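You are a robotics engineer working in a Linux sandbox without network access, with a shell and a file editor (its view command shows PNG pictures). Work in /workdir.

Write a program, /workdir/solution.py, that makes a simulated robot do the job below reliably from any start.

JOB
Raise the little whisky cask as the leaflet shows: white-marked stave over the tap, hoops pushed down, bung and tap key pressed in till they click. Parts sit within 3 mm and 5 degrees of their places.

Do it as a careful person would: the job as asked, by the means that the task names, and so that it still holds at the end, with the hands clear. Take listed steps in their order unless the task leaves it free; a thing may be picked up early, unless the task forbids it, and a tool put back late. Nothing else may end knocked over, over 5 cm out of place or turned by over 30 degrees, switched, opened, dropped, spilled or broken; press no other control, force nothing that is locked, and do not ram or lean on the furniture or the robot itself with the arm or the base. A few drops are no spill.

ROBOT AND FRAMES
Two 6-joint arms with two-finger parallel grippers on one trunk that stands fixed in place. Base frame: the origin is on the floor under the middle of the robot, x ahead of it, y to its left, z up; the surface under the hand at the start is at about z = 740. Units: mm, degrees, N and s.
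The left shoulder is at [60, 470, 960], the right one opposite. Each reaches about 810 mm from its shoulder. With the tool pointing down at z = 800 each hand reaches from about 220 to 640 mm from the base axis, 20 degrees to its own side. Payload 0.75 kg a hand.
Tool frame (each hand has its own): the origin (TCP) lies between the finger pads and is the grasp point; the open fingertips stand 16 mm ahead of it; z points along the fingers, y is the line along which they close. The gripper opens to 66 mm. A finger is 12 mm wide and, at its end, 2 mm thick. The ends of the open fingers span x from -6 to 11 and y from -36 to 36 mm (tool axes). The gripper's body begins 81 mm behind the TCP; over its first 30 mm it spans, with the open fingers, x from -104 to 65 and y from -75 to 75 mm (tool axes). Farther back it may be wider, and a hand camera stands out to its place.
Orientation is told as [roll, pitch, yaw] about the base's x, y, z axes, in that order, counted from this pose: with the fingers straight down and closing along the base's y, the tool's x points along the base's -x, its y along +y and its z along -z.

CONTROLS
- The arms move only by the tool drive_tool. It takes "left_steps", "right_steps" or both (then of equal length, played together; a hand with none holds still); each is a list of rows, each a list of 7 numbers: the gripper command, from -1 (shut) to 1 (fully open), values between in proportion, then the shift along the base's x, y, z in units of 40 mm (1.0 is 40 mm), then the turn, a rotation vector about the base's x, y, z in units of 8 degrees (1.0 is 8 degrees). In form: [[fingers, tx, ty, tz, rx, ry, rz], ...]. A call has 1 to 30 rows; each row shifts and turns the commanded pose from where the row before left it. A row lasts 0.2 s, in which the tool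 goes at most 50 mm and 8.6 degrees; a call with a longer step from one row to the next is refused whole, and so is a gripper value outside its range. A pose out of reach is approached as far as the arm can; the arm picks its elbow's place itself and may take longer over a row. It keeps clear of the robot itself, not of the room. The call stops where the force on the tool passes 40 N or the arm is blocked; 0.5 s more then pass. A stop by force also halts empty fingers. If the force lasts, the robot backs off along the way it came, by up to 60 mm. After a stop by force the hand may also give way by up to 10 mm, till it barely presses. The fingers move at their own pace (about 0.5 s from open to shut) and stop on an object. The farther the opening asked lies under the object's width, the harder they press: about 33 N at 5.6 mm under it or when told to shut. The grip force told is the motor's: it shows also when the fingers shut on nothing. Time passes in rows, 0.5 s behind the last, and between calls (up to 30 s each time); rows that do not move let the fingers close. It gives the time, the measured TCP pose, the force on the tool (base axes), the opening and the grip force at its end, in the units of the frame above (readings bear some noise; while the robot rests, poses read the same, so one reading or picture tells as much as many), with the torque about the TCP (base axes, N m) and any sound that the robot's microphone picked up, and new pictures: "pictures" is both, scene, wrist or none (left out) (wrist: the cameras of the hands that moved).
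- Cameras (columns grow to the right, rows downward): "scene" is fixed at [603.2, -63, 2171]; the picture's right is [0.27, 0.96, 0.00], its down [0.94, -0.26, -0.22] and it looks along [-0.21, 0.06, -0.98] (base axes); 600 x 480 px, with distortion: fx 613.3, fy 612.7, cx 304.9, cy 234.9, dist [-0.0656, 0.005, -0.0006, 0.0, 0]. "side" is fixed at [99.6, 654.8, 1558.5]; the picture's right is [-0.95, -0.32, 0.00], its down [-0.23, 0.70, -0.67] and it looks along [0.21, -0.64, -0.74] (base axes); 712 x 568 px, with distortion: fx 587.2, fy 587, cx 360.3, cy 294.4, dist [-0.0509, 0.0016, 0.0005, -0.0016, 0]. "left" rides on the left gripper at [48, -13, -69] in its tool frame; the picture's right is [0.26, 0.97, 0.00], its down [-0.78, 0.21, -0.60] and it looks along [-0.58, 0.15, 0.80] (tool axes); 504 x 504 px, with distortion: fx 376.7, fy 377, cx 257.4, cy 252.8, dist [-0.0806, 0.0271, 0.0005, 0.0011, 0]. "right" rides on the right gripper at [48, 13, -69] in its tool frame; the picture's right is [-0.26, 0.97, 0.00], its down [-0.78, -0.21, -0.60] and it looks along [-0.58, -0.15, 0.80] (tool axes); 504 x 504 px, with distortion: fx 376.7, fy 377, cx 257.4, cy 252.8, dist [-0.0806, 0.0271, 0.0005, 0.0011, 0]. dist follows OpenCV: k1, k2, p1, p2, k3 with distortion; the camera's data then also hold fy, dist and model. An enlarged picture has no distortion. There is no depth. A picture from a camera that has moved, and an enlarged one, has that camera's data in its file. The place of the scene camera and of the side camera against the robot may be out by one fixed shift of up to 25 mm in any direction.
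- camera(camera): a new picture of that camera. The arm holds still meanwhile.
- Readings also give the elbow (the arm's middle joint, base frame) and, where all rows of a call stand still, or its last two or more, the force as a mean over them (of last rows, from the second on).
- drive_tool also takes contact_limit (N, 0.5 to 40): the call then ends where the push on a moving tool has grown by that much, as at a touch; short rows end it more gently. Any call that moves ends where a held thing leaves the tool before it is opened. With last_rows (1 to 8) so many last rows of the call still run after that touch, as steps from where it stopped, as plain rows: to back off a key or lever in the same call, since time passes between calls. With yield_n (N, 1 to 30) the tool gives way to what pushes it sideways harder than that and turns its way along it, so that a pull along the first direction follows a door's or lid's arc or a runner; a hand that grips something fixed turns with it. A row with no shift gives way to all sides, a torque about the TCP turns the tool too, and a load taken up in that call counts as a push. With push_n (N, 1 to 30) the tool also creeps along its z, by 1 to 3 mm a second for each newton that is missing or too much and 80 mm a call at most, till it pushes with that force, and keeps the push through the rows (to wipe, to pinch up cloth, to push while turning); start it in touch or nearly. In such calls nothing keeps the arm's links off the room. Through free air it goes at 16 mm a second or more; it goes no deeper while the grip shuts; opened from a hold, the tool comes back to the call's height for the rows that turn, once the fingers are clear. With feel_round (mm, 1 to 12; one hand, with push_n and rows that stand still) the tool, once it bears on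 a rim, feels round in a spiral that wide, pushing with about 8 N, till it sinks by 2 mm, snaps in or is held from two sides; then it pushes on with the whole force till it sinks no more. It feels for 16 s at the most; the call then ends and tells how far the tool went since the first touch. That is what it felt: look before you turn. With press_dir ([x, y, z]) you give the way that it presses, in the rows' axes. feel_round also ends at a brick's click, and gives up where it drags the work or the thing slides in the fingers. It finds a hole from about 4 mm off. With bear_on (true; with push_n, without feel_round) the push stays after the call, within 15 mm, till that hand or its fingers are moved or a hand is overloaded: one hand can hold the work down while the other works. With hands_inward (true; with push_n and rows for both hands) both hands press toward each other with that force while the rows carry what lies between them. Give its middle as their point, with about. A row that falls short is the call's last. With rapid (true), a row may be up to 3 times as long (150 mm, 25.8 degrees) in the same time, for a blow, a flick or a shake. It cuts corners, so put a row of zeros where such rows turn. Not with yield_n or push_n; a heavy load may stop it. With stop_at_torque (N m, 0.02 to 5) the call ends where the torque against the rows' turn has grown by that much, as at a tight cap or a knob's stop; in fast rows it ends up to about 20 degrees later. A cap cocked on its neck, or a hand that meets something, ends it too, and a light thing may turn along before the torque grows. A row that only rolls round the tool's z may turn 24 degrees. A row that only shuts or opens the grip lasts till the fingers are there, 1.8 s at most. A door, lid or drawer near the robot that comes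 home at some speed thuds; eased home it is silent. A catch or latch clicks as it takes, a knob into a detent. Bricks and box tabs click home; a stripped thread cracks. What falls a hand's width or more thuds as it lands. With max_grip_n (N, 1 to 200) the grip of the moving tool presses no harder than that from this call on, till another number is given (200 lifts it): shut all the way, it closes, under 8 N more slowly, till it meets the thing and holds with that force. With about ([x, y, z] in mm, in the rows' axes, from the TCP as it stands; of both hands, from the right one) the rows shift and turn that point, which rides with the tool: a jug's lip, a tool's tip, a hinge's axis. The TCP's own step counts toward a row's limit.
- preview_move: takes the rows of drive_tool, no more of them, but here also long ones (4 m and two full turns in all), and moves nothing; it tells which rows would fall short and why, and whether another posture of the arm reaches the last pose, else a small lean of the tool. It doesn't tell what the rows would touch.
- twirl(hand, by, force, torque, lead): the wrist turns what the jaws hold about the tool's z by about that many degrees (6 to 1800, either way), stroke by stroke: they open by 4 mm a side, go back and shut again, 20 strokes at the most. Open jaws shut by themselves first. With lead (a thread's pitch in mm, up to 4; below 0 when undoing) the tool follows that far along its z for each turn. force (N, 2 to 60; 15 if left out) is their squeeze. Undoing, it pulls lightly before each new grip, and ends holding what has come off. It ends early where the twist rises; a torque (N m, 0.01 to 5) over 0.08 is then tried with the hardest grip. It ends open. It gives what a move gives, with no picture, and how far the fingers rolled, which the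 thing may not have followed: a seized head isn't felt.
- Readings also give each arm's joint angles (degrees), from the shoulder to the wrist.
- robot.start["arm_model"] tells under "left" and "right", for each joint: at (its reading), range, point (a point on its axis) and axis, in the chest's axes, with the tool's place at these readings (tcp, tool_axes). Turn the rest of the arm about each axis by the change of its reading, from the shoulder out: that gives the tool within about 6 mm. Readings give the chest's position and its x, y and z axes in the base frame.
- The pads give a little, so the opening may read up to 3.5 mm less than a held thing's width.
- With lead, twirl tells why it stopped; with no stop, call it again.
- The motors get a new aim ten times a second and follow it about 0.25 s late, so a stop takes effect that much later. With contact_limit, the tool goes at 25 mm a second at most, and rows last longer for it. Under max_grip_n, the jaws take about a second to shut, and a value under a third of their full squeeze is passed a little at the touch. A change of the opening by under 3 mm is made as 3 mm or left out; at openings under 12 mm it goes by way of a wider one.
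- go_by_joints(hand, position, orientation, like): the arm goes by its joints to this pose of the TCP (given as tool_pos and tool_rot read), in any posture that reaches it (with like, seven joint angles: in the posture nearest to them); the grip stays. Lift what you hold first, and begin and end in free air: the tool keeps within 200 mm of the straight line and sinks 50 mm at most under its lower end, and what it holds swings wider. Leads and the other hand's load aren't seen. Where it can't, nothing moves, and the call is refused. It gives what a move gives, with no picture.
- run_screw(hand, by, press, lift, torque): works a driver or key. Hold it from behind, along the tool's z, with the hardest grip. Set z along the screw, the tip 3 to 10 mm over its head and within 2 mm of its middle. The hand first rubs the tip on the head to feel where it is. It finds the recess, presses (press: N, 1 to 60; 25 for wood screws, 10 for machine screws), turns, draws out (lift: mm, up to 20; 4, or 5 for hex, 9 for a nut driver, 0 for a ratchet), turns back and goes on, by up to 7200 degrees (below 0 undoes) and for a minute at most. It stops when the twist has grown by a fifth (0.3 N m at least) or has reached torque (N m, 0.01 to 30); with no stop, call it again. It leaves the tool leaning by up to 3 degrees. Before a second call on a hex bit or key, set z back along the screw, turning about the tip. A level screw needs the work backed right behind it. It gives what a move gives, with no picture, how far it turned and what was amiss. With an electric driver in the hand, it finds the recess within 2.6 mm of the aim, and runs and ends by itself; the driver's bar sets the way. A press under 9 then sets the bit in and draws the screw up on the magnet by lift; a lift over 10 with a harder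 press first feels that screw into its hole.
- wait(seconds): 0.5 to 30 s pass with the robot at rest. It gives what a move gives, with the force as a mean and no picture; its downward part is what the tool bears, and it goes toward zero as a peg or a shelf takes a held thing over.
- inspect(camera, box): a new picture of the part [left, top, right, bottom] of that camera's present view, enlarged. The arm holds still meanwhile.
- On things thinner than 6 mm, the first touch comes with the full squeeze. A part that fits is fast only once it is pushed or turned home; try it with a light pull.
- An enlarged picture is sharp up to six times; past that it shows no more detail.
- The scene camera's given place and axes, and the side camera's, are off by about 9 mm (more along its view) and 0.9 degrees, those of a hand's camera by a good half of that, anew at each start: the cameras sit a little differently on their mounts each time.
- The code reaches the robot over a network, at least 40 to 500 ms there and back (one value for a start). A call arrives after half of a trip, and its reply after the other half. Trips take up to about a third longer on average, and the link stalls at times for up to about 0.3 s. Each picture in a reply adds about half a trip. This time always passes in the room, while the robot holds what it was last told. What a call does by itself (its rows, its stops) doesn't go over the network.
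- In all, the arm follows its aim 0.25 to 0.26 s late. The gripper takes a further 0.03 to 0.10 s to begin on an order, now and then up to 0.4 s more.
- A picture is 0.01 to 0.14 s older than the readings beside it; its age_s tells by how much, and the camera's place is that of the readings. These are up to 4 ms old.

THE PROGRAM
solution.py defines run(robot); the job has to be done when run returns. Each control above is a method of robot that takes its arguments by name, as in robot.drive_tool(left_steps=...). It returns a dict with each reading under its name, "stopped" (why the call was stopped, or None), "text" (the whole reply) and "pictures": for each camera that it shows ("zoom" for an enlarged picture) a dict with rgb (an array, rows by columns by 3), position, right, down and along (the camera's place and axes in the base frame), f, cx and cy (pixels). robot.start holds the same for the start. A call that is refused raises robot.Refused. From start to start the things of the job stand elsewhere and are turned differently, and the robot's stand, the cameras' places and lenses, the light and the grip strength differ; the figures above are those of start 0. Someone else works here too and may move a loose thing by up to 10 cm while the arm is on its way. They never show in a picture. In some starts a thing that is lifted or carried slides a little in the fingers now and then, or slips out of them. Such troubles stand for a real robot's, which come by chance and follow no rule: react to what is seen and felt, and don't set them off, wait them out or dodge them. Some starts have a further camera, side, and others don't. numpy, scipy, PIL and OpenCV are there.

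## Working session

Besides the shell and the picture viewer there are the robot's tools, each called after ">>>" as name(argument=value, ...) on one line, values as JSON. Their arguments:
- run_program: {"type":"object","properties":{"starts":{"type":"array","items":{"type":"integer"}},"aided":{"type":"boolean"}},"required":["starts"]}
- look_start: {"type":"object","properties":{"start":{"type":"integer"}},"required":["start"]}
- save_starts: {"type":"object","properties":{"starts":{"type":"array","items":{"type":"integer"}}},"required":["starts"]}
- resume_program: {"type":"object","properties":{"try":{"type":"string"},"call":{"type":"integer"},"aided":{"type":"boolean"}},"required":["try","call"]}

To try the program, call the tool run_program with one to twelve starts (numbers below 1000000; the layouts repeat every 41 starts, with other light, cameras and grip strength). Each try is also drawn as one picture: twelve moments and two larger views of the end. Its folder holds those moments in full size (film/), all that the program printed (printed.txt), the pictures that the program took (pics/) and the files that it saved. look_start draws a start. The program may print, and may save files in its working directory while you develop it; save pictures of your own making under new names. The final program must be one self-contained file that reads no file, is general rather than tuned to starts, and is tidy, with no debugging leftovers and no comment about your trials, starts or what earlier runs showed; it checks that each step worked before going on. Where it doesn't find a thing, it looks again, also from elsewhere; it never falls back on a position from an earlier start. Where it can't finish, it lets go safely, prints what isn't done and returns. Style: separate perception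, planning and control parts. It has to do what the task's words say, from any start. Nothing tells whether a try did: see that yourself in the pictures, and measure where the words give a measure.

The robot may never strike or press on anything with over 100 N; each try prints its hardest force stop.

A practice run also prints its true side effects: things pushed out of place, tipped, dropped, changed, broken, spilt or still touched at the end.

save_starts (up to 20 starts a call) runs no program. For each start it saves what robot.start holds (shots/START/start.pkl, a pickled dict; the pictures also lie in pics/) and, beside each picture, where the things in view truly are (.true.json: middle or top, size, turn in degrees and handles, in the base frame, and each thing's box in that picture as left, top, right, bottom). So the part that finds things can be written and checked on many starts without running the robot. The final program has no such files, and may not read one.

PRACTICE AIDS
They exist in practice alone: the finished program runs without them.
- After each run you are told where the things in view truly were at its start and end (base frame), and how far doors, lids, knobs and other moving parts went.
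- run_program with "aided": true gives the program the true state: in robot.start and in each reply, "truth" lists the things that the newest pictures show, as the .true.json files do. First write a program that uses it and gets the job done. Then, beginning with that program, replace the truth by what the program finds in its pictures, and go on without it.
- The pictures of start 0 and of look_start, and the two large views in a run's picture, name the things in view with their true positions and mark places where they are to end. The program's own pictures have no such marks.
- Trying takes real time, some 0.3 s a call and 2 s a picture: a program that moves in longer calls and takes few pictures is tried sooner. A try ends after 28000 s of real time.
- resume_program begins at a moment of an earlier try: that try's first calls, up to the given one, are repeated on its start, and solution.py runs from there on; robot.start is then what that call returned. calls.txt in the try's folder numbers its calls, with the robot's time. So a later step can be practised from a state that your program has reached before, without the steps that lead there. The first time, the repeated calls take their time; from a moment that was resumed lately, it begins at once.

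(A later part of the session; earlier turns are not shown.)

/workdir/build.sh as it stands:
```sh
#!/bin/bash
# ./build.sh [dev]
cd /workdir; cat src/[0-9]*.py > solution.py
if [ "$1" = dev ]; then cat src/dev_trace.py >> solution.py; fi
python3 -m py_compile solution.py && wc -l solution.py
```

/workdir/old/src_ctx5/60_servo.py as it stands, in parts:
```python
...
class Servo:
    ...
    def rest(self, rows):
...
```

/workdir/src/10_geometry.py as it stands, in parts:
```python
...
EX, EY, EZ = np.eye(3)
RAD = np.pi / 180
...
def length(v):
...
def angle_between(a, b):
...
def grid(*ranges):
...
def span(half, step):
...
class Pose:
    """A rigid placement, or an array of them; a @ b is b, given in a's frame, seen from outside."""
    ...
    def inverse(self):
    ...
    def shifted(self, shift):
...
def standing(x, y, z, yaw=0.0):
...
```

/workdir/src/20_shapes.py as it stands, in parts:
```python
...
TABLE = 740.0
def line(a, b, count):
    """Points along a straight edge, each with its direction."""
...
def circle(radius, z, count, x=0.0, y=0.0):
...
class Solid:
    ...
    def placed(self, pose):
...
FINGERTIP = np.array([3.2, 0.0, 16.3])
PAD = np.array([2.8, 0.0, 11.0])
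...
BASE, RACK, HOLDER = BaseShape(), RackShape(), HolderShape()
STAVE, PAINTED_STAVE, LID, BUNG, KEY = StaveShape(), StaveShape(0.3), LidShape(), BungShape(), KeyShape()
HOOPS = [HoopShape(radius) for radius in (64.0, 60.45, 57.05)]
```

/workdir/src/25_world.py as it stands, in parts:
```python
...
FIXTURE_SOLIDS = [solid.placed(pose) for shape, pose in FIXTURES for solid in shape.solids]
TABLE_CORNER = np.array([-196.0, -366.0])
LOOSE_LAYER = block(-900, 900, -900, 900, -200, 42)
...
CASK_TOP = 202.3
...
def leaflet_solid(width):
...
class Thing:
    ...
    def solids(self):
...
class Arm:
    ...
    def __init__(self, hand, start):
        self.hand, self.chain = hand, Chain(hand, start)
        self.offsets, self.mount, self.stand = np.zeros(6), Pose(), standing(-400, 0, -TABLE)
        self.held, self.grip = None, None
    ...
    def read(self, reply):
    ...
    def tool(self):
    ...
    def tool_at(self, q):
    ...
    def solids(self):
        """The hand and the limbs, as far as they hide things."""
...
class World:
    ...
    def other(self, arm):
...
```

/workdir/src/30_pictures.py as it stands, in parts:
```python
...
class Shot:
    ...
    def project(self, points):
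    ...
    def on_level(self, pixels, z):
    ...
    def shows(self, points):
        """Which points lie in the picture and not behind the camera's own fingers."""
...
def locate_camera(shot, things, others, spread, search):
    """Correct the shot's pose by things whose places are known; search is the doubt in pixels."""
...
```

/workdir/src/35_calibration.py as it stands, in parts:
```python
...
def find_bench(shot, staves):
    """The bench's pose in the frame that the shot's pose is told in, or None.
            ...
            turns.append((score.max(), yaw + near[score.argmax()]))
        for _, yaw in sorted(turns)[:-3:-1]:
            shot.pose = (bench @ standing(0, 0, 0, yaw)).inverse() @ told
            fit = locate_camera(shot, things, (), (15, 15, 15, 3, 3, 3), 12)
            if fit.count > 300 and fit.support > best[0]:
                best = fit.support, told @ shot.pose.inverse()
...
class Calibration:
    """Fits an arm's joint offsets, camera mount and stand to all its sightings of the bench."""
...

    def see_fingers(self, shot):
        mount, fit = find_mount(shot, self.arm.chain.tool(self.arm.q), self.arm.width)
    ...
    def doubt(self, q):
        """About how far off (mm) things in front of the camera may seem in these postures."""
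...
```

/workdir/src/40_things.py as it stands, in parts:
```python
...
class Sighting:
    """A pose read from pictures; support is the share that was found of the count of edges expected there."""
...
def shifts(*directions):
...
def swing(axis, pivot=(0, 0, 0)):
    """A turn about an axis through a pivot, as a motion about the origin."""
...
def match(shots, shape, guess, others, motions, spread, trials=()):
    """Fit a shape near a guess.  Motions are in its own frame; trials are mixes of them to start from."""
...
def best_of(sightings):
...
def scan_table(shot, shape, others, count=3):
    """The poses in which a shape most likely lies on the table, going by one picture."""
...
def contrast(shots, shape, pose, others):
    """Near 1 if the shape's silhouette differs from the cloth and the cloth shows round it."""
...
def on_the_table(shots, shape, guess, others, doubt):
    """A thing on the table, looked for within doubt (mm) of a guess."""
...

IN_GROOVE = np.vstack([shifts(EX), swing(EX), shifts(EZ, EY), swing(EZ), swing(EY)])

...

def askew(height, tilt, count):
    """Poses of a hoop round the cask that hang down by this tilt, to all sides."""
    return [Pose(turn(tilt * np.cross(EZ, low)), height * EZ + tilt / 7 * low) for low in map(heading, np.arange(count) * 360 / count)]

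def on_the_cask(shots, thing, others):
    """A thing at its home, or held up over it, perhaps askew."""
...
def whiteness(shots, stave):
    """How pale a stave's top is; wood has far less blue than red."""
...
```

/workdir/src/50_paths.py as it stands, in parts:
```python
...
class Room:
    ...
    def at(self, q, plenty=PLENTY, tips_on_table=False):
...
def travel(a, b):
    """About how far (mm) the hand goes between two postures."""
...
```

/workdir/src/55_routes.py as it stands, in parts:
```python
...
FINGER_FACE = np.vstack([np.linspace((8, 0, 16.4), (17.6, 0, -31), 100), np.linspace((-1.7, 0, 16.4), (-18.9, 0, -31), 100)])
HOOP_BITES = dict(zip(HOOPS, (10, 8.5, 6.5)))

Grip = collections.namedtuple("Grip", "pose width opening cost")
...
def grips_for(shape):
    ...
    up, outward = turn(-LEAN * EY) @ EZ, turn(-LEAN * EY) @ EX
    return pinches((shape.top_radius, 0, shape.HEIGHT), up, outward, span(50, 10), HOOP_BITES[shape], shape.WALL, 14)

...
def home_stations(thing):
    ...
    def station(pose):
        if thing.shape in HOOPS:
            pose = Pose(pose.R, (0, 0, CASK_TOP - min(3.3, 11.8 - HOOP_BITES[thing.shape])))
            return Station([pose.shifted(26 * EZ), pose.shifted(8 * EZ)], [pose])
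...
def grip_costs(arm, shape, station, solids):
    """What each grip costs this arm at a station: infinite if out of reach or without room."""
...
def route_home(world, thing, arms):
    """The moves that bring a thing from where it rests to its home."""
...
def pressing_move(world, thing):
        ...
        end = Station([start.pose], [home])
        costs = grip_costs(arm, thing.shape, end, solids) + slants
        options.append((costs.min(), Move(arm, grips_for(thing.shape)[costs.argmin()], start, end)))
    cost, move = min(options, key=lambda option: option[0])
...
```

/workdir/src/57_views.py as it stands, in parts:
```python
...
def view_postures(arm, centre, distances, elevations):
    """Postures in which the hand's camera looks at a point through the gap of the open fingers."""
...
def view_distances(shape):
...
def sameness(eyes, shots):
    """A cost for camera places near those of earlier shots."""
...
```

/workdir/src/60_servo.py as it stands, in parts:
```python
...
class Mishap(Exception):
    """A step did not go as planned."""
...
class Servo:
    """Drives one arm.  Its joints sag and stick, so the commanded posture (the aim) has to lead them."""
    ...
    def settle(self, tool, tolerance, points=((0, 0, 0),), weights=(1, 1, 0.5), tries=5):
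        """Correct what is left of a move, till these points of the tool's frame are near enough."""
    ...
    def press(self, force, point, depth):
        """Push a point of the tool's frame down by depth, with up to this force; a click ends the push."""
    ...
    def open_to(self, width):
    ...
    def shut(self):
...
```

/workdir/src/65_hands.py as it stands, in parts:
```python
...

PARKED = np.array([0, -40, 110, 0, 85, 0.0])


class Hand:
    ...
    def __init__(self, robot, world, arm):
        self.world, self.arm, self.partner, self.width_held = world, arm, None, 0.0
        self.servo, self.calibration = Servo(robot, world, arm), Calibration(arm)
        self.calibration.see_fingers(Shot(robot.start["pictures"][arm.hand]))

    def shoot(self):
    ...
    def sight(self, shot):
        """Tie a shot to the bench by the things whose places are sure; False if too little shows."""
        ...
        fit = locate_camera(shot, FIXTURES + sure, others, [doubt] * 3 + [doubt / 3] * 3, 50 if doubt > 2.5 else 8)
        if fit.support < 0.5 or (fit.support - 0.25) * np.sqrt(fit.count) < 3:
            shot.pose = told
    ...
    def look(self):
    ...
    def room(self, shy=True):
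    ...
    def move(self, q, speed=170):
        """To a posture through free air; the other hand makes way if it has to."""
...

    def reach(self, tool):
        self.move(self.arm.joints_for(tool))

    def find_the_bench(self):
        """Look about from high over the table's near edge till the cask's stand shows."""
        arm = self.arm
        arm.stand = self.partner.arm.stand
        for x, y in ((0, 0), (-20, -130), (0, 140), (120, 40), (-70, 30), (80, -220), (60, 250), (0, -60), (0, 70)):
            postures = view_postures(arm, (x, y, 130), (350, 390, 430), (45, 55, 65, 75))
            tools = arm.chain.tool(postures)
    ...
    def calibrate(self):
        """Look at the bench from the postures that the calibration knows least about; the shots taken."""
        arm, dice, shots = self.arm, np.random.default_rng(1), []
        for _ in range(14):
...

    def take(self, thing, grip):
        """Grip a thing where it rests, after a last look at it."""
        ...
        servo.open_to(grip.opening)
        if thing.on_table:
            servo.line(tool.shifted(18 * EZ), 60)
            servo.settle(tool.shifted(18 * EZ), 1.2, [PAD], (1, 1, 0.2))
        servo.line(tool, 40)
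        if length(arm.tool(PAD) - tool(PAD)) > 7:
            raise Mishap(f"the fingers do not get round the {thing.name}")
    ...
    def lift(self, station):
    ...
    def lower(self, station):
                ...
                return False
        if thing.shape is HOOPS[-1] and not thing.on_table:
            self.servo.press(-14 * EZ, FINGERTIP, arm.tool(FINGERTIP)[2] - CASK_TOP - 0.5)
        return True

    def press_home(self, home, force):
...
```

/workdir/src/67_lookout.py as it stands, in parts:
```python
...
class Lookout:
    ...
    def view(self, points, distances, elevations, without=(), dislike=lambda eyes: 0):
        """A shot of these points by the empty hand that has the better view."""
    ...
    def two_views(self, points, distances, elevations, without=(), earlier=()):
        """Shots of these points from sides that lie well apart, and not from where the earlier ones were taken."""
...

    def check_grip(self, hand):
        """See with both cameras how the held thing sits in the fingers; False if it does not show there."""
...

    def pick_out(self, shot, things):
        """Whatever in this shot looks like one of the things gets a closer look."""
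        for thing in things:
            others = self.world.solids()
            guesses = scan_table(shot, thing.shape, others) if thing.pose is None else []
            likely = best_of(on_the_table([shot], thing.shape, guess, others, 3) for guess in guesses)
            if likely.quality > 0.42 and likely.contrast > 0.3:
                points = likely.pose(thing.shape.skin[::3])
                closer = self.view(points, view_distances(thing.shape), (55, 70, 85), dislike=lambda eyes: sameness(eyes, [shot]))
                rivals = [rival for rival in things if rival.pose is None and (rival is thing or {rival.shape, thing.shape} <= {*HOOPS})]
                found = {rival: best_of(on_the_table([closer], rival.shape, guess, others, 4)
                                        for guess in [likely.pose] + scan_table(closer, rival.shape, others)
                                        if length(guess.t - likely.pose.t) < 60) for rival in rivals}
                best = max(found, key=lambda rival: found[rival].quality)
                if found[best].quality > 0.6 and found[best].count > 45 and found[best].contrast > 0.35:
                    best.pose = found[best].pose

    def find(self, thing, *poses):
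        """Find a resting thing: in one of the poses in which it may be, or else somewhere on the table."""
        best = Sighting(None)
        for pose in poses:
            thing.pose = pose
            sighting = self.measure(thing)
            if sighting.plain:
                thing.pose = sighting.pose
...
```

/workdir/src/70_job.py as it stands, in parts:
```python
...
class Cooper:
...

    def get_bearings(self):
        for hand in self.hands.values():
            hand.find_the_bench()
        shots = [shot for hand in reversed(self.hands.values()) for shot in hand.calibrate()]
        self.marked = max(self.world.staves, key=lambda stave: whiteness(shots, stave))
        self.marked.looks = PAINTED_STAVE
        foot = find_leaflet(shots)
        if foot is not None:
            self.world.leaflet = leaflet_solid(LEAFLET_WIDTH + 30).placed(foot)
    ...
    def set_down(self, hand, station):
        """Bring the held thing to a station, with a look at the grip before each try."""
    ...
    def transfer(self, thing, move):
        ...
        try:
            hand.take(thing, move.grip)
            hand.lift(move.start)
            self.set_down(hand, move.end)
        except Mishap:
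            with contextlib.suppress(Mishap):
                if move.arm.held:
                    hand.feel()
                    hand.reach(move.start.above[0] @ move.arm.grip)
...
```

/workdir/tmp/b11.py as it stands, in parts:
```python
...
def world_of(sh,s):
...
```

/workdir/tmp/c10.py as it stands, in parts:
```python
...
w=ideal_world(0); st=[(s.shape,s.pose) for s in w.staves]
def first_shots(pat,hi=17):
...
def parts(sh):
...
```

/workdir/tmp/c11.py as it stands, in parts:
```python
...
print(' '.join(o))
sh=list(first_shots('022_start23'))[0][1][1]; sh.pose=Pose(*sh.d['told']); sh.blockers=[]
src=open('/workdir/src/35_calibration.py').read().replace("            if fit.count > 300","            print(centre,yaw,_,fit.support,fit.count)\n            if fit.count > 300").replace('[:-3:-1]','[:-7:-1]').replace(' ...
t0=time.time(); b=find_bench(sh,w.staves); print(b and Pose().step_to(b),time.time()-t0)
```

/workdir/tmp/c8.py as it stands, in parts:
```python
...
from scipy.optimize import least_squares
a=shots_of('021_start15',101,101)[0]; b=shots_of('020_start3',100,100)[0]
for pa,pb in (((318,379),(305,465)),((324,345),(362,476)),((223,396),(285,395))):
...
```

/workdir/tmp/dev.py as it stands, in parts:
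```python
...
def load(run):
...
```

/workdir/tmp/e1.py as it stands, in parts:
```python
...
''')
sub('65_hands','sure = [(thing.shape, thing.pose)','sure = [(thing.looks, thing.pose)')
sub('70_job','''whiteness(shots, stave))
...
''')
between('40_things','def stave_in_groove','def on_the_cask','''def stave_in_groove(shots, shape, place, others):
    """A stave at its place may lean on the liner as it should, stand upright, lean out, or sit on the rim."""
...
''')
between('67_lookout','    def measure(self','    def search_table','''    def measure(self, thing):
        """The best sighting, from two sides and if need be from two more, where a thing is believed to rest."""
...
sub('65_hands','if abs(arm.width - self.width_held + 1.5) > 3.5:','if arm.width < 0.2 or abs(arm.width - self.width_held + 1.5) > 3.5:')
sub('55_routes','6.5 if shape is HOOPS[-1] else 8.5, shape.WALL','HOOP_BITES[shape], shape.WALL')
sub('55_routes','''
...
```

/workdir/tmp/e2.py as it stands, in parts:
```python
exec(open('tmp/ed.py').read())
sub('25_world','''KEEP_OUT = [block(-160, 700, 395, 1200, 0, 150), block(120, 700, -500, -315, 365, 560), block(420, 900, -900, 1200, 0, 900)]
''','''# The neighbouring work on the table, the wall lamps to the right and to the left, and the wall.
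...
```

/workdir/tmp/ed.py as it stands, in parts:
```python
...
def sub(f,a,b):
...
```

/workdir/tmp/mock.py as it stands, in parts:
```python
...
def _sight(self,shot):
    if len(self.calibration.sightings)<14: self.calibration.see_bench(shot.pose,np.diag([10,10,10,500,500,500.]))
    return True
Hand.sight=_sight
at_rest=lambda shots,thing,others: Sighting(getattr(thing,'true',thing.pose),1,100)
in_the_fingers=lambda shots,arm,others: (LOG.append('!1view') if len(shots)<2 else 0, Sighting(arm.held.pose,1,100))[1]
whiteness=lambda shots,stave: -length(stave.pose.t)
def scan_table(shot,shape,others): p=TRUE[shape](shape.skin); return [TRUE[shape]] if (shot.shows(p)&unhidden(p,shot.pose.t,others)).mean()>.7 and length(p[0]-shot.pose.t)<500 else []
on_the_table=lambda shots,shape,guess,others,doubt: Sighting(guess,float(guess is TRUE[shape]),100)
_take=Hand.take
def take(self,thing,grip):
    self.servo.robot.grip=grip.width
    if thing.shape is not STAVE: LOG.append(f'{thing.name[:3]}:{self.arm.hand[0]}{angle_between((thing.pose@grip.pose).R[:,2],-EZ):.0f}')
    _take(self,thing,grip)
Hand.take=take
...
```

```bash
cd /workdir && cat > tmp/e3.py <<'E'
exec(open('tmp/ed.py').read())
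sub('35_calibration','(0.5, None)','(0.68, None)')
sub('35_calibration','''        for _, yaw in sorted(turns)[:-3:-1]:
            shot.pose = (bench @ standing(0, 0, 0, yaw)).inverse() @ told
            fit = locate_camera(shot, things, (), (15, 15, 15, 3, 3, 3), 12)
''','''        (_, second), (_, first) = sorted(turns)[-2:]
        for yaw in (first, first - 5, first + 5, second):
            shot.pose = (bench @ standing(0, 0, 0, yaw)).inverse() @ told
            for _ in range(3):
                fit = locate_camera(shot, things, (), (15, 15, 15, 3, 3, 3), 12)
''')
sub('35_calibration','''    def see_fingers(self''','''    def begin_anew(self, stand):
        self.sightings, self.covariance, self.arm.offsets, self.arm.stand = [], 100 * np.eye(18), np.zeros(6), stand
        self.arm.mount = self.mounts[-1][0]

    def see_fingers(self''')
sub('25_world','''Pose(), standing(-400, 0, -TABLE)''','''Pose(), USUAL_STAND''')
sub('25_world','''TABLE_CORNER =''','''USUAL_STAND = standing(-400, 0, -TABLE)
TABLE_CORNER =''')
sub('65_hands','''PARKED = np.array([0, -40, 110, 0, 85, 0.0])
''','''PARKED = np.array([0, -40, 110, 0, 85, 0.0])
FIRST_LOOKS = [(0, 0), (-20, -130), (0, 140), (120, 40), (-70, 30), (80, -220), (60, 250), (0, -60), (0, 70)]
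''')
sub('65_hands','''        self.servo, self.calibration = Servo(robot, world, arm), Calibration(arm)
''','''        self.servo, self.calibration, self.first_looks = Servo(robot, world, arm), Calibration(arm), collections.deque(FIRST_LOOKS)
''')
sub('65_hands','''    def find_the_bench(self):''','''    def find_the_bench(self, stand):''')
sub('65_hands','''        arm.stand = self.partner.arm.stand
        for x, y in ((0, 0), (-20, -130), (0, 140), (120, 40), (-70, 30), (80, -220), (60, 250), (0, -60), (0, 70)):
''','''        for x, y in list(self.first_looks):
            self.first_looks.rotate(-1)
            self.calibration.begin_anew(stand)
''')
sub('65_hands','''        if fit.support < 0.5 or''','''        if fit.support < (0.68 if doubt > 2.5 else 0.5) or''')
between('65_hands','        arm, dice, shots = self.arm, np.random.default_rng(1), []','    def take(self','''        arm, dice, shots, misses = self.arm, np.random.default_rng(1), [], 0
        for _ in range(14):
            postures = view_postures(arm, (10, 40, 120), (270, 340), (45, 60, 75))
            postures = postures[(arm.tool_at(postures).R[:, 2, 2] < -0.6) & (np.abs(postures[:, 3]) < 70)]
            postures = dice.permutation(postures)[:500]
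            postures = postures[self.room(shy=False).at(postures) > 30]
            doubts = self.calibration.doubt(postures)
            if doubts.max(initial=0) < 1.3:
                break
            ways = travel(postures, arm.q)
            self.move(postures[np.argmax(np.minimum(doubts, 6) * (ways > 200) / (1200 + ways))])
            shot = self.shoot()
            if self.sight(shot):
                shots.append(shot)
            elif (misses := misses + 1) == 3:
                raise Mishap("the views of the cask's stand do not agree")
        return shots

''')
between('70_job','    def get_bearings','        foot = find_leaflet','''    def get_bearings(self):
        left, right = self.hands.values()
        left.find_the_bench(USUAL_STAND)
        right.find_the_bench(left.arm.stand)
        shots = right.calibrate() + left.calibrate()
        self.marked = self.lookout.find_marked_stave(shots)
        self.marked.looks = PAINTED_STAVE
''')
sub('67_lookout','''    def check_grip''','''    def find_marked_stave(self, shots):
        """The stave whose top is plainly the palest, in these shots or in further ones."""
        staves = self.world.staves
        for _ in range(4):
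            pallor = [whiteness(shots, stave) for stave in staves]
            if max(pallor) > max(1.25 * sorted(pallor)[-2], 0.55):
                return staves[np.argmax(pallor)]
            shots = self.two_views(np.array([stave.pose(STAVE.LENGTH * EZ) for stave in staves]), (270, 340), (55, 70), staves, shots)
        raise Mishap("the white-marked stave was not found")

    def check_grip''')
sub('55_routes','''        costs = grip_costs(arm, thing.shape, end, solids) + slants
''','''        costs = np.maximum(*(grip_costs(arm, thing.shape, station, solids) for station in (start, end))) + slants
''')
E
python tmp/e3.py; python --version; cat > tmp/c12.py <<'E'
exec(open('/workdir/tmp/c10.py').read().split("if __name__")[0])
o=[]; t0=time.time()
for r,S in first_shots('02[012]_*'):
    for sh in S[:2]:
        true=sh.pose; sh.pose=Pose(*sh.d['told']); sh.blockers=[]; b=find_bench(sh,w.staves)
        o.append(r[-2:]+'none' if b is None else '%.0f'%length((b.inverse()@sh.pose).t-true.t))
print(' '.join(o),(time.time()-t0)/len(o))
E
timeout 550 python tmp/c12.py
```

```text
Python 3.13.15
0 0 0 0 0 0 0 0 0 0 0 t3none 0 0 0 0 0 0 0 0 0 0 0 0 0 0 0 0 0 0 0 0 0 0 0 0 0 0 0 0 0 0 0 0 0 0 0 0 0 49 0 0 0 0 0 26none 0 0 0 0 0 0 0 0 0 0 0 0 0 0 0 0 1.6909664306375716
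```

```bash
cd /workdir && cat > tmp/c13.py <<'E'
exec(open('/workdir/tmp/c10.py').read().split("if __name__")[0])
src=open('/workdir/src/35_calibration.py').read().replace("            if fit.count > 300","            print('%.2f/%d'%(fit.support,fit.count),end=' ')\n            if fit.count > 300"); exec(src)
for r,k in (('020_start3',0),('022_start26',1),('022_start23',1)):
    sh=list(first_shots(r))[0][1][k]; print(r,np.round(parts(sh),2).tolist()); sh.pose=Pose(*sh.d['told']); sh.blockers=[]; find_bench(sh,w.staves); print()
E
timeout 550 python tmp/c13.py; grep -n "left the tool" runs/022_start34/log.txt | head -1; awk '/CHECKPOINT before fitting the small/{f=1} f' runs/022_start34/log.txt | grep -v "look\|settle\|line\|TEXT" | head -24 | cut -c1-170
```

```text
020_start3 [[0.86, 330.0], [0.93, 382.0]]
0.90/712 0.51/718 0.59/716 0.52/665 
022_start26 [[0.88, 329.0], [0.79, 561.0]]
0.49/870 0.45/837 0.64/907 0.46/839 0.25/966 0.25/963 0.23/978 0.33/835 0.35/843 0.36/832 0.35/794 0.29/966 0.36/966 0.35/941 0.37/964 0.35/799 
022_start23 [[0.56, 337.0], [0.5, 537.0]]
0.49/872 0.45/868 0.86/830 0.44/743 
702: 607 1247.4 STOPPED stopped in row 28 (left hand): the held thing left the tool; the commanded pose is now the measured one
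 597 1219.3 CHECKPOINT before fitting the small hoop
 597 1219.3 TAKE left small hoop grip 9 slant 11 [-112.4, 285.7, 0.1] yaw -90 tilt 0
 598 1222.9    travel left err [0.1, 0.1, 0.4] q [-39, 18, 117, -14, 53, -27]
 599 1222.9  at_rest small hoop 1 sup 0.94 n 113 c 0.65 [-112.4, 285.6, 0.2] yaw -90 tilt 0 TRUE-seen [0.4, 0.3, -0.2] tilt 0
 603 1230.4   shut 1.1
 606 1240.5    travel right err [0.2, 0.7, -0.6] q [0, -40, 110, 0, 85, 0]
 607 1247.4 STOPPED stopped in row 28 (left hand): the held thing left the tool; the commanded pose is now the measured one
 607 1247.4 MISHAP stopped in row 28 (left hand): the held thing left the tool; the commanded pose is now the measured one
 612 1256.2    travel left err [-0.0, 0.4, 0.0] q [-42, 42, 78, 8, 103, 90]
 614 1260.2    travel left err [0.0, 0.2, -0.4] q [-43, 14, 111, 4, 75, 22]
 615 1260.2  at_rest small hoop 2 sup 0.07 n 365 c 0.00 BAD [-107.0, 288.8, 0.1] yaw -90 tilt 0 TRUE-seen [259.0, -194.9, 10.9] tilt 11
 616 1265.2    travel left err [-0.6, 1.3, -0.2] q [-52, 19, 98, 2, 85, -89]
 618 1270.2    travel left err [-0.1, 0.7, 0.0] q [-17, 2, 106, -11, 93, 45]
 619 1270.2  at_rest small hoop 2 sup 0.04 n 369 c 0.00 BAD [-111.3, 290.7, 0.1] yaw -90 tilt 0 TRUE-seen [263.3, -196.8, 10.9] tilt 11
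 620 1274.3    travel left err [0.9, -0.6, 0.1] q [-39, 14, 83, -35, 65, -3]
 622 1281.3    travel right err [2.0, 2.0, 1.6] q [32, 20, 80, 45, 63, 155]
 623 1281.3  at_rest small hoop 2 sup 0.43 n 130 c 1.00 BAD home[-0.8, -0.9, 1.8, 10.6, -13.6, -0.4] TRUE-seen [150.6, 96.8, -166.0] tilt 11
 624 1292.6    travel right err [2.5, 1.0, 0.3] q [37, 8, 97, 47, 55, 15]
 626 1298.6    travel left err [-0.1, 0.5, -0.4] q [-28, 22, 85, -64, 66, -113]
 627 1298.6  at_rest small hoop 2 sup 0.46 n 92 c 1.00 BAD home[0.6, 1.9, -6.1, -24.6, 7.3, -0.2] TRUE-seen [156.3, 91.3, -157.7] tilt 11
 627 1298.6 SEARCH ['small hoop']
 628 1308.0    travel left err [0.0, 0.5, -0.3] q [-13, 19, 95, -26, 87, -115]
 630 1311.8    travel left err [-0.5, 0.7, -0.5] q [-3, 16, 99, -38, 45, -126]
 632 1315.5    travel right err [1.6, 0.2, -0.1] q [34, 9, 101, 25, 76, 55]
```

```bash
cd /workdir && cat > tmp/c14.py <<'E'
import pickle,glob
for d in sorted(glob.glob('runs/02[012]_*')):
    F=[];drop=''
    f=open(d+'/log.pkl','rb')
    try:
        while True:
            k,n,x=pickle.load(f)
            if k=='call' and 'left_gripper_force' in x['reply']:
                r=x['reply']
                F+=[r[h+'_gripper_force'] for h in ('left','right') if 0.3<r[h+'_gripper_width']<3]
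                if r['stopped'] and 'left the tool' in r['stopped']: drop='DROP'
    except Exception: pass
    print(d[5:8]+'_'+d[14:],F and (min(F),max(F)),drop,end='; ')
E
python tmp/c14.py; echo; grep -B12 -A12 -m1 "MISHAP the large hoop is not" runs/022_start30/log.txt | grep -v look | cut -c1-170
```

```text
020_0 (32.3, 34.0) ; 020_1 (32.3, 33.5) ; 020_10 (32.5, 33.8) DROP; 020_11 (29.2, 30.5) ; 020_12 (32.5, 33.5) ; 020_3 (32.5, 33.6) ; 020_32 (32.3, 33.8) ; 020_4 (32.5, 33.7) ; 020_5 (30.6, 31.6) ; 020_7 (32.5, 33.5) ; 020_8 (32.3, 33.5) ; 020_9 (32.4, 33.5) ; 021_12 (32.5, 33.6) ; 021_13 (32.2, 33.6) ; 021_14 (32.4, 33.8) ; 021_15 (32.6, 34.0) DROP; 021_16 (26.3, 27.5) ; 021_17 (32.1, 33.4) ; 021_18 (32.4, 33.6) ; 021_19 (30.2, 31.5) ; 021_20 (29.4, 31.5) ; 021_22 (32.4, 33.5) DROP; 021_6 (32.2, 33.5) DROP; 021_9 (32.4, 33.5) ; 022_23 [] ; 022_24 (29.4, 30.5) ; 022_25 (32.4, 33.5) ; 022_26 (31.3, 33.8) ; 022_27 (32.4, 33.5) ; 022_28 (26.4, 27.7) ; 022_29 (32.1, 33.7) ; 022_30 (32.3, 33.6) ; 022_31 (32.3, 33.6) ; 022_33 (32.5, 33.3) ; 022_34 (26.5, 27.5) DROP; 022_35 (32.4, 33.6) ; 
 358  693.2  at_rest stave10>11 2 sup 0.85 n 34 c 1.00 home[0.6, 0.0, 0.0, -0.0, 0.0, -0.2] TRUE-seen [-0.8, -0.3, -0.3] tilt 5
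 358  693.2  at_rest stave11>10 2 sup 0.83 n 36 c 1.00 home[1.3, 0.0, -0.1, -0.1, 0.0, -0.1] TRUE-seen [0.7, 1.8, -0.2] tilt 6
 359  695.1 CHECKPOINT before fitting the large hoop
 359  695.1 TAKE left large hoop grip 8 slant 11 [-52.6, -167.8, 0.1] yaw 107 tilt 0
 361  704.3    travel left err [0.5, -0.3, 0.1] q [-61, 43, 71, 9, 71, -87]
 362  704.3  at_rest large hoop 1 sup 0.91 n 56 c 0.65 [-52.6, -167.3, 0.1] yaw 107 tilt 0 TRUE-seen [-0.4, 1.2, -0.1] tilt 0
 364  707.7    line left err [-0.0, -1.6, -0.3] F [1.3, -0.7, 1.6] w 14.0
 365  708.8    settle err [0.1, 0.1, -1.6, 0.1, -0.0, 0.1]
 366  710.6    line left err [0.0, 0.9, -1.6] F [0.6, -1.4, 1.7] w 14.0
 368  712.8    settle err [0.3, 0.3, -0.4, 0.2, -0.2, -0.1]
 369  714.1   shut 0.0
 369  714.1 MISHAP the large hoop is not in the fingers
 371  717.6    line left err [-0.3, -0.5, -0.9] F [0.4, 0.0, -2.4] w 14.0
 373  721.1    travel left err [1.0, -0.1, -0.8] q [-61, 38, 68, -4, 65, -99]
 375  728.1    travel left err [-0.3, -0.5, -0.7] q [-56, 52, 41, 0, 90, 93]
 376  728.1  at_rest large hoop 2 sup 0.15 n 364 c 0.01 BAD [-51.5, -162.0, 0.1] yaw 107 tilt 0 TRUE-seen [60.5, -18.1, -0.1] tilt 0
 378  736.5    travel left err [-0.7, 0.2, 0.6] q [0, -40, 110, -1, 85, 0]
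 379  742.3    travel right err [-1.6, -0.0, 1.1] q [45, 24, 95, 19, 45, -123]
 381  748.3    travel left err [-0.9, -0.6, -0.2] q [-64, 19, 96, 13, 55, 24]
 382  748.3  at_rest large hoop 2 sup 0.11 n 368 c -0.02 BAD [-47.5, -163.6, 0.0] yaw 107 tilt 0 TRUE-seen [56.5, -16.5, -0.0] tilt 0
```

```bash
cd /workdir && grep -B8 -A9 -m1 "STOPPED" runs/020_start10/log.txt | grep -v "look\|TEXT\|MISHAP" | cut -c1-160; for r in 021_start6 021_start22; do grep -A22 -m1 "STOPPED" runs/$r/log.txt | grep "at_rest" | head -1 | cut -c1-160; done; python - <<'E'
import pickle
for run,lo,hi,h in (('022_start34',603,607,'left'),('021_start6',381,382,'right'),('021_start22',384,385,'right')):
  f=open(f'/workdir/runs/{run}/log.pkl','rb')
  while True:
        k,n,d=pickle.load(f)
        if n>hi: break
        if k=='call' and lo<=n<=hi: print(n,d['reply']['time_s'],d['reply'][h+'_tool_pos'],d['reply'][h+'_tool_rot'],len(list(d['args'].values())[0]),d['reply'][h+'_gripper_width'])
E
```

```text
 792 1661.2    travel left err [-0.4, -0.7, 0.9] q [-44, 20, 115, 25, 43, -98]
 793 1661.2  at_rest lid 1 sup 0.85 n 98 c 0.97 [-115.4, 146.3, 0.2] yaw 30 tilt 0 TRUE-seen [0.4, -0.4, -0.2] tilt 0
 795 1665.0    line left err [-0.2, 0.4, -0.0] F [-0.5, 0.0, 1.7] w 47.9
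 795 1665.0    settle err [-0.2, 0.4, -0.0, 0.0, 0.1, 0.0]
 796 1667.0    line left err [-0.5, -0.5, -0.4] F [0.5, -0.4, 2.5] w 47.9
 796 1667.0    settle err [-0.5, -0.5, -0.4, -0.2, 0.2, -0.0]
 797 1668.5   shut 31.3
 798 1670.8 STOPPED stopped in row 6 (left hand): the held thing left the tool; the commanded pose is now the measured one
 801 1675.0    line left err [-0.2, -0.7, -0.5] F [0.4, -0.1, -2.7] w 48.1
 803 1678.6    travel left err [0.2, -0.1, 1.3] q [-49, 16, 110, 11, 55, -85]
 805 1684.5    travel left err [-1.7, -0.3, -1.1] q [-20, 10, 118, -29, 40, -153]
 806 1684.5  at_rest lid 2 sup 0.87 n 260 c 0.92 [-112.8, 144.0, 0.0] yaw 30 tilt 0 TRUE-seen [-0.2, -0.1, -0.0] tilt 0
 393  761.0  at_rest large hoop 2 sup 0.21 n 336 c 0.08 BAD [-94.3, -198.0, 0.1] yaw 39 tilt 0 TRUE-seen [8.3, 4.9, -0.1] tilt 0
 397  763.5  at_rest large hoop 2 sup 0.29 n 369 c 0.10 BAD [-83.9, -174.7, 0.1] yaw -171 tilt 0 TRUE-seen [-6.1, 2.6, -0.1] tilt 0
603 1230.4 [293.2, 227.1, 764.1] [-5.1, 12.3, -3.0] 3 1.1
604 1232.5 [293.0, 228.4, 815.8] [-4.7, 12.3, -2.9] 7 1.1
605 1239.5 [293.0, 228.3, 815.8] [-4.7, 12.3, -2.9] 30 1.1
606 1240.5 [293.0, 228.3, 815.8] [-4.7, 12.3, -2.9] 1 1.1
607 1247.4 [402.5, 101.6, 1004.4] [-2.5, 5.0, -169.1] 30 0.0
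381 738.9 [344.5, -107.4, 763.5] [6.7, -21.3, -47.3] 3 1.3
382 741.5 [345.5, -107.3, 816.0] [7.2, -21.5, -47.9] 7 0.0
384 739.9 [263.8, -188.3, 762.5] [-5.4, -11.2, -77.1] 3 0.7
385 742.3 [264.1, -188.5, 813.9] [-5.1, -11.2, -77.3] 7 0.0
```

```bash
cd /workdir && for r in 24 25 26 27 28 29 30 31 33 35; do awk '/CHECKPOINT before fitting the small/{f=1} f' runs/022_start$r/log.txt | grep -m1 -B1 -A14 "lowered" | grep "lowered\|PRESS\|pressed\|at_rest\|line" | head -6 | sed -n '1p;2p;3p;4p;6p' | cut -c12- | sed 's/, /,/g; s/TRUE.*tilt/tilt/; s/at_rest small hoop 2 sup.*home//; s/click False//; s/\[-0.0,-0.0,-14.0\]//; s/line left err//' | tr -s ' ' | tr '\n' ' '; echo; done
```

```text
 pressed to [16.3,54.6,204.8] r 57.0   lowered True [-0.4,0.7,-2.8,0.3,0.5,0.2]  [0.7,-0.8,-3.8] F [2.1,-0.4,-1.8] w 14.0  [-0.2,0.0,22.3,0.3,2.4,-0.0] tilt 2  PRESS [0.0,0.0,-26.0] at [-27.2,-47.0,216.7] r 54.3 14.4 
 pressed to [14.7,54.3,203.3] r 56.3   lowered True [-0.7,-0.1,-4.4,0.1,0.4,-0.1]  [0.1,-0.3,-5.2] F [0.4,0.9,-2.2] w 14.1  [-0.3,0.7,21.2,-1.0,1.9,-0.0] tilt 2  PRESS [0.0,0.0,-26.0] at [-0.7,-54.2,215.8] r 54.2 13.5 
 pressed to [55.0,13.4,202.0] r 56.6   lowered True [0.0,0.6,-5.2,0.1,0.3,0.8]  [-0.8,0.7,-0.2] F [0.0,0.0,-2.8] w 13.8  [0.7,0.4,22.7,-0.1,4.1,0.0] tilt 4  PRESS [0.0,0.0,-26.0] at [-46.0,-26.2,218.1] r 53.0 15.8 
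 pressed to [56.2,13.6,203.8] r 57.8   lowered True [1.1,0.6,-3.9,-0.0,0.2,0.4]  [-0.4,-0.7,-0.3] F [-0.3,-0.4,-2.2] w 14.1  [1.1,-2.5,22.8,5.3,3.4,0.5] tilt 6  [0.2,-0.1,-0.7] F [1.6,-1.5,2.8] w 14.1 
 pressed to [13.9,55.8,202.5] r 57.5   lowered True [-1.1,1.2,-5.9,0.3,0.4,0.1]  [-0.6,0.0,-0.4] F [0.2,-0.7,-1.9] w 14.0  [0.5,0.7,21.7,-2.1,3.8,0.0] tilt 4  PRESS [0.0,0.0,-26.0] at [-0.4,-53.3,218.1] r 53.3 22.4 
 pressed to [55.4,15.2,203.3] r 57.5   lowered True [0.5,1.9,-5.6,0.4,0.0,0.3]  [-0.6,-1.0,1.2] F [1.2,-1.0,-2.5] w 14.1  [0.2,-0.8,23.1,0.7,4.2,-0.0] tilt 3  PRESS [0.0,-0.0,-26.0] at [-53.1,-0.1,218.4] r 53.1 16.1 
 pressed to [55.2,12.8,202.7] r 56.7   lowered True [0.6,-0.5,-5.7,-0.1,0.0,-0.1]  [0.3,-0.5,1.7] F [-0.1,-0.4,-3.0] w 14.0  [-0.3,0.2,23.6,0.3,5.3,-0.0] tilt 5  [1.5,0.5,1.5] F [5.9,-5.4,0.6] w 14.0 
 pressed to [18.3,55.5,203.3] r 58.5   lowered True [0.6,1.7,-4.6,-0.0,0.1,0.7]  [0.5,1.3,-0.4] F [0.8,-1.2,-3.3] w 14.0  [0.8,0.0,22.4,-0.3,3.4,0.0] tilt 3  PRESS [0.0,0.0,-26.0] at [-26.9,-45.3,219.3] r 52.7 17.0 
 pressed to [-27.3,50.2,202.9] r 57.1   lowered True [-0.2,0.5,-3.9,0.2,0.2,0.1]  [0.4,0.2,1.4] F [-6.1,5.3,-2.5] w 13.9  [0.4,0.2,21.6,-0.3,1.6,0.0] tilt 1  PRESS [0.0,0.0,-26.0] at [-27.8,-47.2,214.8] r 54.7 12.5 
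 pressed to [0.7,57.5,203.0] r 57.5   lowered True [-0.8,1.1,-3.2,-0.2,0.4,-0.3]  [-0.0,0.9,0.6] F [-4.7,4.2,-2.8] w 13.6  [0.4,-0.0,22.0,0.6,2.0,0.0] tilt 2  PRESS [0.0,0.0,-26.0] at [-27.5,-46.9,216.1] r 54.3 13.8 
```

```bash
cd /workdir && cat > tmp/c15.py <<'E'
exec(open('/workdir/tmp/dev.py').read())
S=shots_of('022_start34',627,700); P=np.array([[152,94,18.]]); S=[s for s in S if s.shows(P+circle(58,0,8)[:,:3]).mean()>0.8]; S.sort(key=lambda s:length(s.pose.t-P[0])); print([s.n for s in S])
montage([canvas(s) for s in S[:2]],2)
E
python tmp/c15.py
```

```text
[651, 670, 649, 631, 668, 635, 684, 676, 682, 678, 657, 688, 690]
```

View /workdir/tmp/a.png

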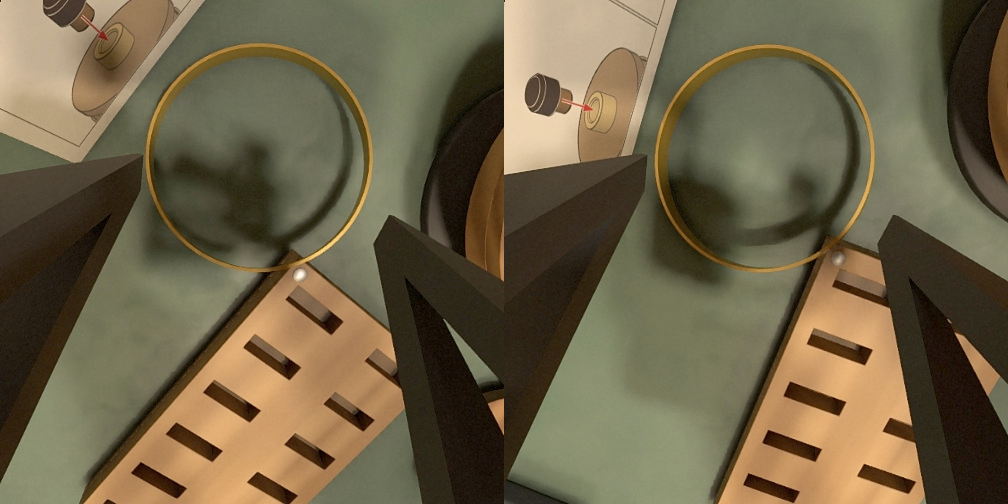

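```bash
cd /workdir && grep -n "class Shape" -A26 src/20_shapes.py; cat > tmp/e4.py <<'E'
exec(open('tmp/ed.py').read())
sub('40_things','''IN_GROOVE = np''','''def propped_up(shots, shape, guess, others):
    """A ring or a disc that has fallen onto something, about where the first shot shows the guess."""
    radius, middle = np.linalg.norm(shape.skin[:, :2], axis=1).max(), shape.skin.mean(0)
    rests = [standing(0, 0, RACK.TOP)] + [rest for tilt in (8, 15, 23) for rest in askew(radius * np.sin(tilt * RAD), tilt, 12)]
    motions, trials = np.vstack([shifts(EX, EY, EZ), swing(EX), swing(EY)]), grid(span(9, 1.5), span(9, 1.5))
    found = best_of(match(shots, shape, rest.shifted(shots[0].on_level(shots[0].project(guess([middle])), rest(middle)[2])[0] - rest(middle)),
                          others, motions, (6, 6, 3, 3, 3), trials) for rest in rests)
    return Sighting(found.pose, found.support, found.count, contrast(shots, shape, found.pose, others))


IN_GROOVE = np''')
s=open('src/40_things.py').read(); i=s.index('def askew'); j=s.index('def on_the_cask'); blk=s[i:j]; s=s[:i]+s[j:]
blk=blk.replace('Poses of a hoop round the cask that hang down by this tilt, to all sides.','Poses about the z axis that hang down by this tilt, to all sides.')
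s=s.replace('def propped_up',blk+'def propped_up'); open('src/40_things.py','w').write(s)
between('67_lookout','    def pick_out','    def find(self','''    def pick_out(self, shot, things):
        """Whatever in this shot looks like one of the things gets a closer look."""
        for thing in things:
            others, may_lean = self.world.solids(), len(things) == 1 and thing.shape in (*HOOPS, LID)
            known = [other.pose.t for other in self.world.things if other.pose]
            guesses = scan_table(shot, thing.shape, others) if thing.pose is None else []
            likely = best_of(on_the_table([shot], thing.shape, guess, others, 3) for guess in guesses if cdist([guess.t], known).min() > 12)
            if may_lean and likely.pose and likely.quality < 0.6:
                likely = best_of([likely, propped_up([shot], thing.shape, likely.pose, others)])
            if likely.quality < 0.42 or likely.contrast < 0.3:
                continue
            points = likely.pose(thing.shape.skin[::3])
            closer = self.view(points, view_distances(thing.shape), (55, 70, 85), dislike=lambda eyes: sameness(eyes, [shot]))
            rivals = [rival for rival in things if rival.pose is None and (rival is thing or {rival.shape, thing.shape} <= {*HOOPS})]
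            found = {rival: best_of(on_the_table([closer], rival.shape, guess, others, 4)
                                    for guess in [likely.pose] + scan_table(closer, rival.shape, others)
                                    if length(guess.t - likely.pose.t) < 60) for rival in rivals}
            best = max(found, key=lambda rival: found[rival].quality)
            if may_lean and (found[best].quality < 0.6 or found[best].pose.t[2] > 2):
                found[best] = propped_up([shot, closer], best.shape, likely.pose, others)
            if found[best].quality > 0.6 and found[best].count > 45 and found[best].contrast > 0.35:
                best.pose = found[best].pose

''')
E
python tmp/e4.py; cat > tmp/c16.py <<'E'
exec(open('/workdir/tmp/b11.py').read().split("if __name__")[0])
S=shots_of('022_start34',627,700); prev=None
for sh in S:
    w=world_of(sh,34); t=w.hoops[2]; t.pose=None; o=w.solids(); t0=time.time()
    l=best_of(on_the_table([sh],t.shape,g,o,3) for g in scan_table(sh,t.shape,o))
    if l.pose:
        p=propped_up([sh],t.shape,l.pose,o); print(sh.n,'flat %.2f'%l.quality,'prop %.2f c %.2f'%(p.quality,p.contrast),p.pose(7*EZ).round(),'tilt %.0f'%angle_between(p.pose.R[:,2],EZ),'%.1fs'%(time.time()-t0),end=' ')
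        if p.quality>.42:
            if prev: p=propped_up([sh,prev],t.shape,p.pose,o); print('two %.2f'%p.quality,p.pose(7*EZ).round(1),'%.0f'%angle_between(p.pose.R[:,2],EZ),end=''); good=p.pose
            prev=sh
        print()
t.pose=good; w.leaflet=leaflet_solid(455).placed(standing(225,-60,0)); print([(m.arm.hand,m.start.pose.R[:,0]) for m in route_home(w,t,w.arms)])
E
timeout 500 python tmp/c16.py
```

```text
84:class Shape:
85-    """Edges to look for, solids that hide edges and stand in the way, and points on the skin.
86-
87-    A loose thing also has its rests: the poses in which it lies on the table, with its middle
88-    over the origin.  It looks the same after a turn by period.  Its marks are the points that
89-    have to be in the right place when it is put somewhere.
90-    """
91-    fixed_edges = np.zeros((0, 6))
92-    solids, rests, period, marks = (), (Pose(),), 360, np.zeros((1, 3))
93-
94-    def edges(self, eye):
95-        return self.fixed_edges
96-
97-    def tipped(self, angle, height):
98-        """The rest in which it is turned about x, with its origin at this height."""
99-        pose = Pose(about_x(angle), height * EZ)
100-        return pose.shifted(-pose(self.skin).mean(0) * (1, 1, 0))
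101-
102-    def is_round(self, pose):
103-        """Whether in this pose it is the same from all sides."""
104-        return self.period < 180 and abs(pose.R[2, 2]) > 0.99
105-
106-
107-class BaseShape(Shape):
108-    """The stand with its groove, the twelve-sided liner and the tap.  The tap points along +x."""
109-    FLOOR, RIM, TOP, NECK = 62.2, 71.9, 168.4, 188.1
110-    FOOT_APOTHEM, TOP_APOTHEM = 57.0, 47.8
627 flat -0.20 prop -0.20 c 0.00 [-120. -185.   29.] tilt 0 0.9s 
631 flat 0.22 prop 0.79 c 0.98 [153.  95.  20.] tilt 11 1.1s 
637 flat 0.39 prop 0.76 c 0.86 [152.  93.  16.] tilt 9 1.0s two 0.78 [152.4  92.9  18.1] 11
649 flat 0.48 prop 0.85 c 0.96 [152.  93.  16.] tilt 9 1.1s two 0.81 [152.2  92.8  16.5] 10
651 flat 0.20 prop 0.89 c 0.93 [152.  93.  18.] tilt 12 1.1s two 0.86 [152.3  93.   18.1] 11
657 flat 0.30 prop 0.73 c 0.96 [148.  92.  22.] tilt 12 1.2s two 0.82 [152.3  93.   18.1] 11
668 flat 0.45 prop 0.74 c 0.95 [153.  93.  16.] tilt 9 1.0s two 0.74 [152.5  92.4  18. ] 11
670 flat 0.22 prop 0.82 c 0.82 [152.  93.  18.] tilt 11 1.1s two 0.85 [152.3  93.1  18. ] 11
676 flat 0.33 prop 0.88 c 0.99 [142.  90.  23.] tilt 12 1.0s two 0.82 [152.3  93.   18. ] 11
678 flat 0.28 prop 0.82 c 0.99 [153.  91.  16.] tilt 11 1.0s two 0.79 [153.2  92.4  17.1] 11
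682 flat 0.33 prop 0.57 c 0.84 [153.  93.  16.] tilt 9 1.0s two 0.71 [153.1  92.6  17.1] 11
684 flat 0.29 prop 0.75 c 0.98 [153.  92.  16.] tilt 10 1.0s two 0.71 [152.9  92.8  18.2] 12
694 flat 0.28 prop 0.56 c 0.00 [ -23. -303.   27.] tilt 27 1.0s two 0.34 [ -19.5 -297.1   27.6] 25
697 flat -0.20 prop -0.20 c 0.00 [-157.  187.   29.] tilt 0 0.7s 
[('right', array([ 1.  , -0.01,  0.01]))]
```

```bash
cd /workdir && cat > tmp/e5.py <<'E'
exec(open('tmp/ed.py').read())
sub('55_routes','HOOP_BITES = dict(zip(HOOPS, (10, 8.5, 6.5)))\n','HOOP_BITE = 10.0\n')
sub('55_routes','HOOP_BITES[shape]','HOOP_BITE')
sub('55_routes','CASK_TOP - min(3.3, 11.8 - HOOP_BITES[thing.shape])','CASK_TOP + 2 + HOOP_BITE - thing.shape.HEIGHT')
sub('65_hands','''        if thing.shape is HOOPS[-1] and not thing.on_table:
            self.servo.press(-14 * EZ, FINGERTIP, arm.tool(FINGERTIP)[2] - CASK_TOP - 0.5)
        return True
''','''        return True

    def wedge_hoop(self, opening):
        """Take a tight hoop anew by its very rim, and press it on till the inner finger nears the staves' tops."""
        arm, servo, higher = self.arm, self.servo, self.arm.tool.shifted(4 * EZ)
        arm.held = None
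        servo.open_to(opening)
        servo.line(higher, 20)
        servo.settle(higher, 0.8, [PAD])
        servo.shut()
        servo.press(-14 * EZ, FINGERTIP, arm.tool(FINGERTIP)[2] - CASK_TOP - 0.5)
''')
sub('70_job','''            self.set_down(hand, move.end)
''','''            self.set_down(hand, move.end)
            if thing.shape is HOOPS[-1] and not thing.on_table:
                hand.wedge_hoop(move.grip.opening)
''')
E
python tmp/e5.py; grep -n "def \|^class " tmp/mock.py | head -30
```

```text
4:class Mock:
6:    def __init__(s,n):
9:    def out(s,h):
13:    def go_by_joints(s,hand,position,orientation,like): s.cmd[hand]=pose_from_reading(position,orientation); s.t+=1; return s.out(hand)
14:    def drive_tool(s,**k):
20:    def camera(s,camera): s.t+=.4; return s.r
21:def true_things(n):
27:def mock_job(n):
42:def _sight(self,shot):
49:def scan_table(shot,shape,others): p=TRUE[shape](shape.skin); return [TRUE[shape]] if (shot.shows(p)&unhidden(p,shot.pose.t,others)).mean()>.7 and length(p[0]-shot.pose.t)<500 else []
52:def take(self,thing,grip):
58:def push_down(self,p):
64:def let_go(self,o):
68:def _press(self,force,point,depth): self.line(self.arm.tool.shifted(-min(depth-5,12)*EZ),30); self.clicked=True
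```

```bash
cd /workdir && cat > tmp/e6.py <<'E'
exec(open('tmp/ed.py').read())
sub('70_job','''        try:
            hand.take(thing, move.grip)
            hand.lift(move.start)''','''        if thing.on_table:
            hand.partner.park()
        try:
            hand.take(thing, move.grip)
            hand.lift(move.start)''')
sub('70_job','''            with contextlib.suppress(Mishap):
                hand.move(PARKED)
''','''            hand.park()
''')
sub('65_hands','''    def reach(self, tool):''','''    def park(self):
        with contextlib.suppress(Mishap):
            self.move(PARKED)

    def reach(self, tool):''')
E
python tmp/e6.py; ./build.sh dev; sed -n 27,48p tmp/mock.py | cut -c1-220;  timeout 550 python tmp/mock.py 24 34 2>&1 | tail -8 | cut -c1-400
```

```text
2643 solution.py
def mock_job(n):
    robot=Mock(n); job=Cooper(robot); robot.servos={a.hand:h.servo for a,h in job.hands.items()}; w=job.world
    for a in w.arms: a.stand=standing(*(MARKED[n%41]-(11,135.9)),TABLE).inverse()
    T=true_things(n); TRUE.clear(); rng=np.random.default_rng(n); sol=list(FIXTURE_SOLIDS)
    for th,nm,d in zip(w.hoops+[w.lid],('large hoop','medium hoop','small hoop','cask lid'),((-90,-175),(130,-190),(-105,305),(-110,145))):
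        TRUE[th.shape]=standing(*T.get(nm,d),0); sol+=[x.placed(TRUE[th.shape]) for x in th.shape.solids]+[drum(66,0,14).placed(TRUE[th.shape])]
    for th in (w.bung,w.key):
        for _ in range(999):
            p=standing(rng.uniform(-142,200),rng.uniform(-340,60),0,rng.uniform(0,360))@th.shape.rests[n%2 if th is w.bung else 0]
            if min(x.gap(p(th.shape.skin)).min() for x in sol)>12 and cdist([p.t[:2]],w.shoulders()[:,:2]).min()<600: break
        TRUE[th.shape]=p; sol+=[x.placed(p) for x in th.shape.solids]
    return robot,job
TRUE={}; LOG=[]
find_bench=lambda *a: Pose()
find_leaflet=lambda *a: standing(230,0,0)
def _sight(self,shot):
    if len(self.calibration.sightings)<14: self.calibration.see_bench(shot.pose,np.diag([10,10,10,500,500,500.]))
    return True
Hand.sight=_sight
at_rest=lambda shots,thing,others: Sighting(getattr(thing,'true',thing.pose),1,100)
in_the_fingers=lambda shots,arm,others: (LOG.append('!1view') if len(shots)<2 else 0, Sighting(arm.held.pose,1,100))[1]
whiteness=lambda shots,stave: -length(stave.pose.t)
MISHAP the white-marked stave was not found ['get_bearings', 'find_marked_stave']
24 sim 95 cpu 2
MISHAP the white-marked stave was not found ['get_bearings', 'find_marked_stave']
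34 sim 69 cpu 1
```

```bash
cd /workdir && sed -i 's/^whiteness=lambda shots,stave: -length(stave.pose.t)/whiteness=lambda shots,stave: 0.8 if length(stave.pose.t)<140 else 0.4/' tmp/mock.py; timeout 550 python tmp/mock.py 24 34 2>&1 | tail -8 | cut -c1-400
```

```text
24 sim 1384 cpu 53 [54/1] [104/5] [693/19] [707/20] lar:r11 pl90/15 pr-90/15 pl90/15 pr-90/15 [849/26] med:r11 pl60/15 pr-120/15 pl60/15 pr-120/15 pl60/15 [999/34] sma:l11 pl90/5 pr-90/15 pl90/15 pr-90/15 [1141/41] lid:l20 [1190/43] bun:r20 bun:l20 [1285/49] tap:r38 tap:l15 [1384/53]
34 sim 1363 cpu 52 [29/1] [82/5] [675/21] [689/22] lar:r11 pl90/15 pr-90/15 pl90/15 pr-90/15 [836/28] med:r11 pl60/15 pr-120/15 pl60/15 pr-120/15 pl60/15 [982/35] sma:l11 pl90/5 pr-90/15 pl90/15 pr-90/15 pl90/15 [1140/42] lid:l20 [1193/45] bun:l20 bun:l20 [1265/49] tap:r38 tap:l15 [1363/52]
```

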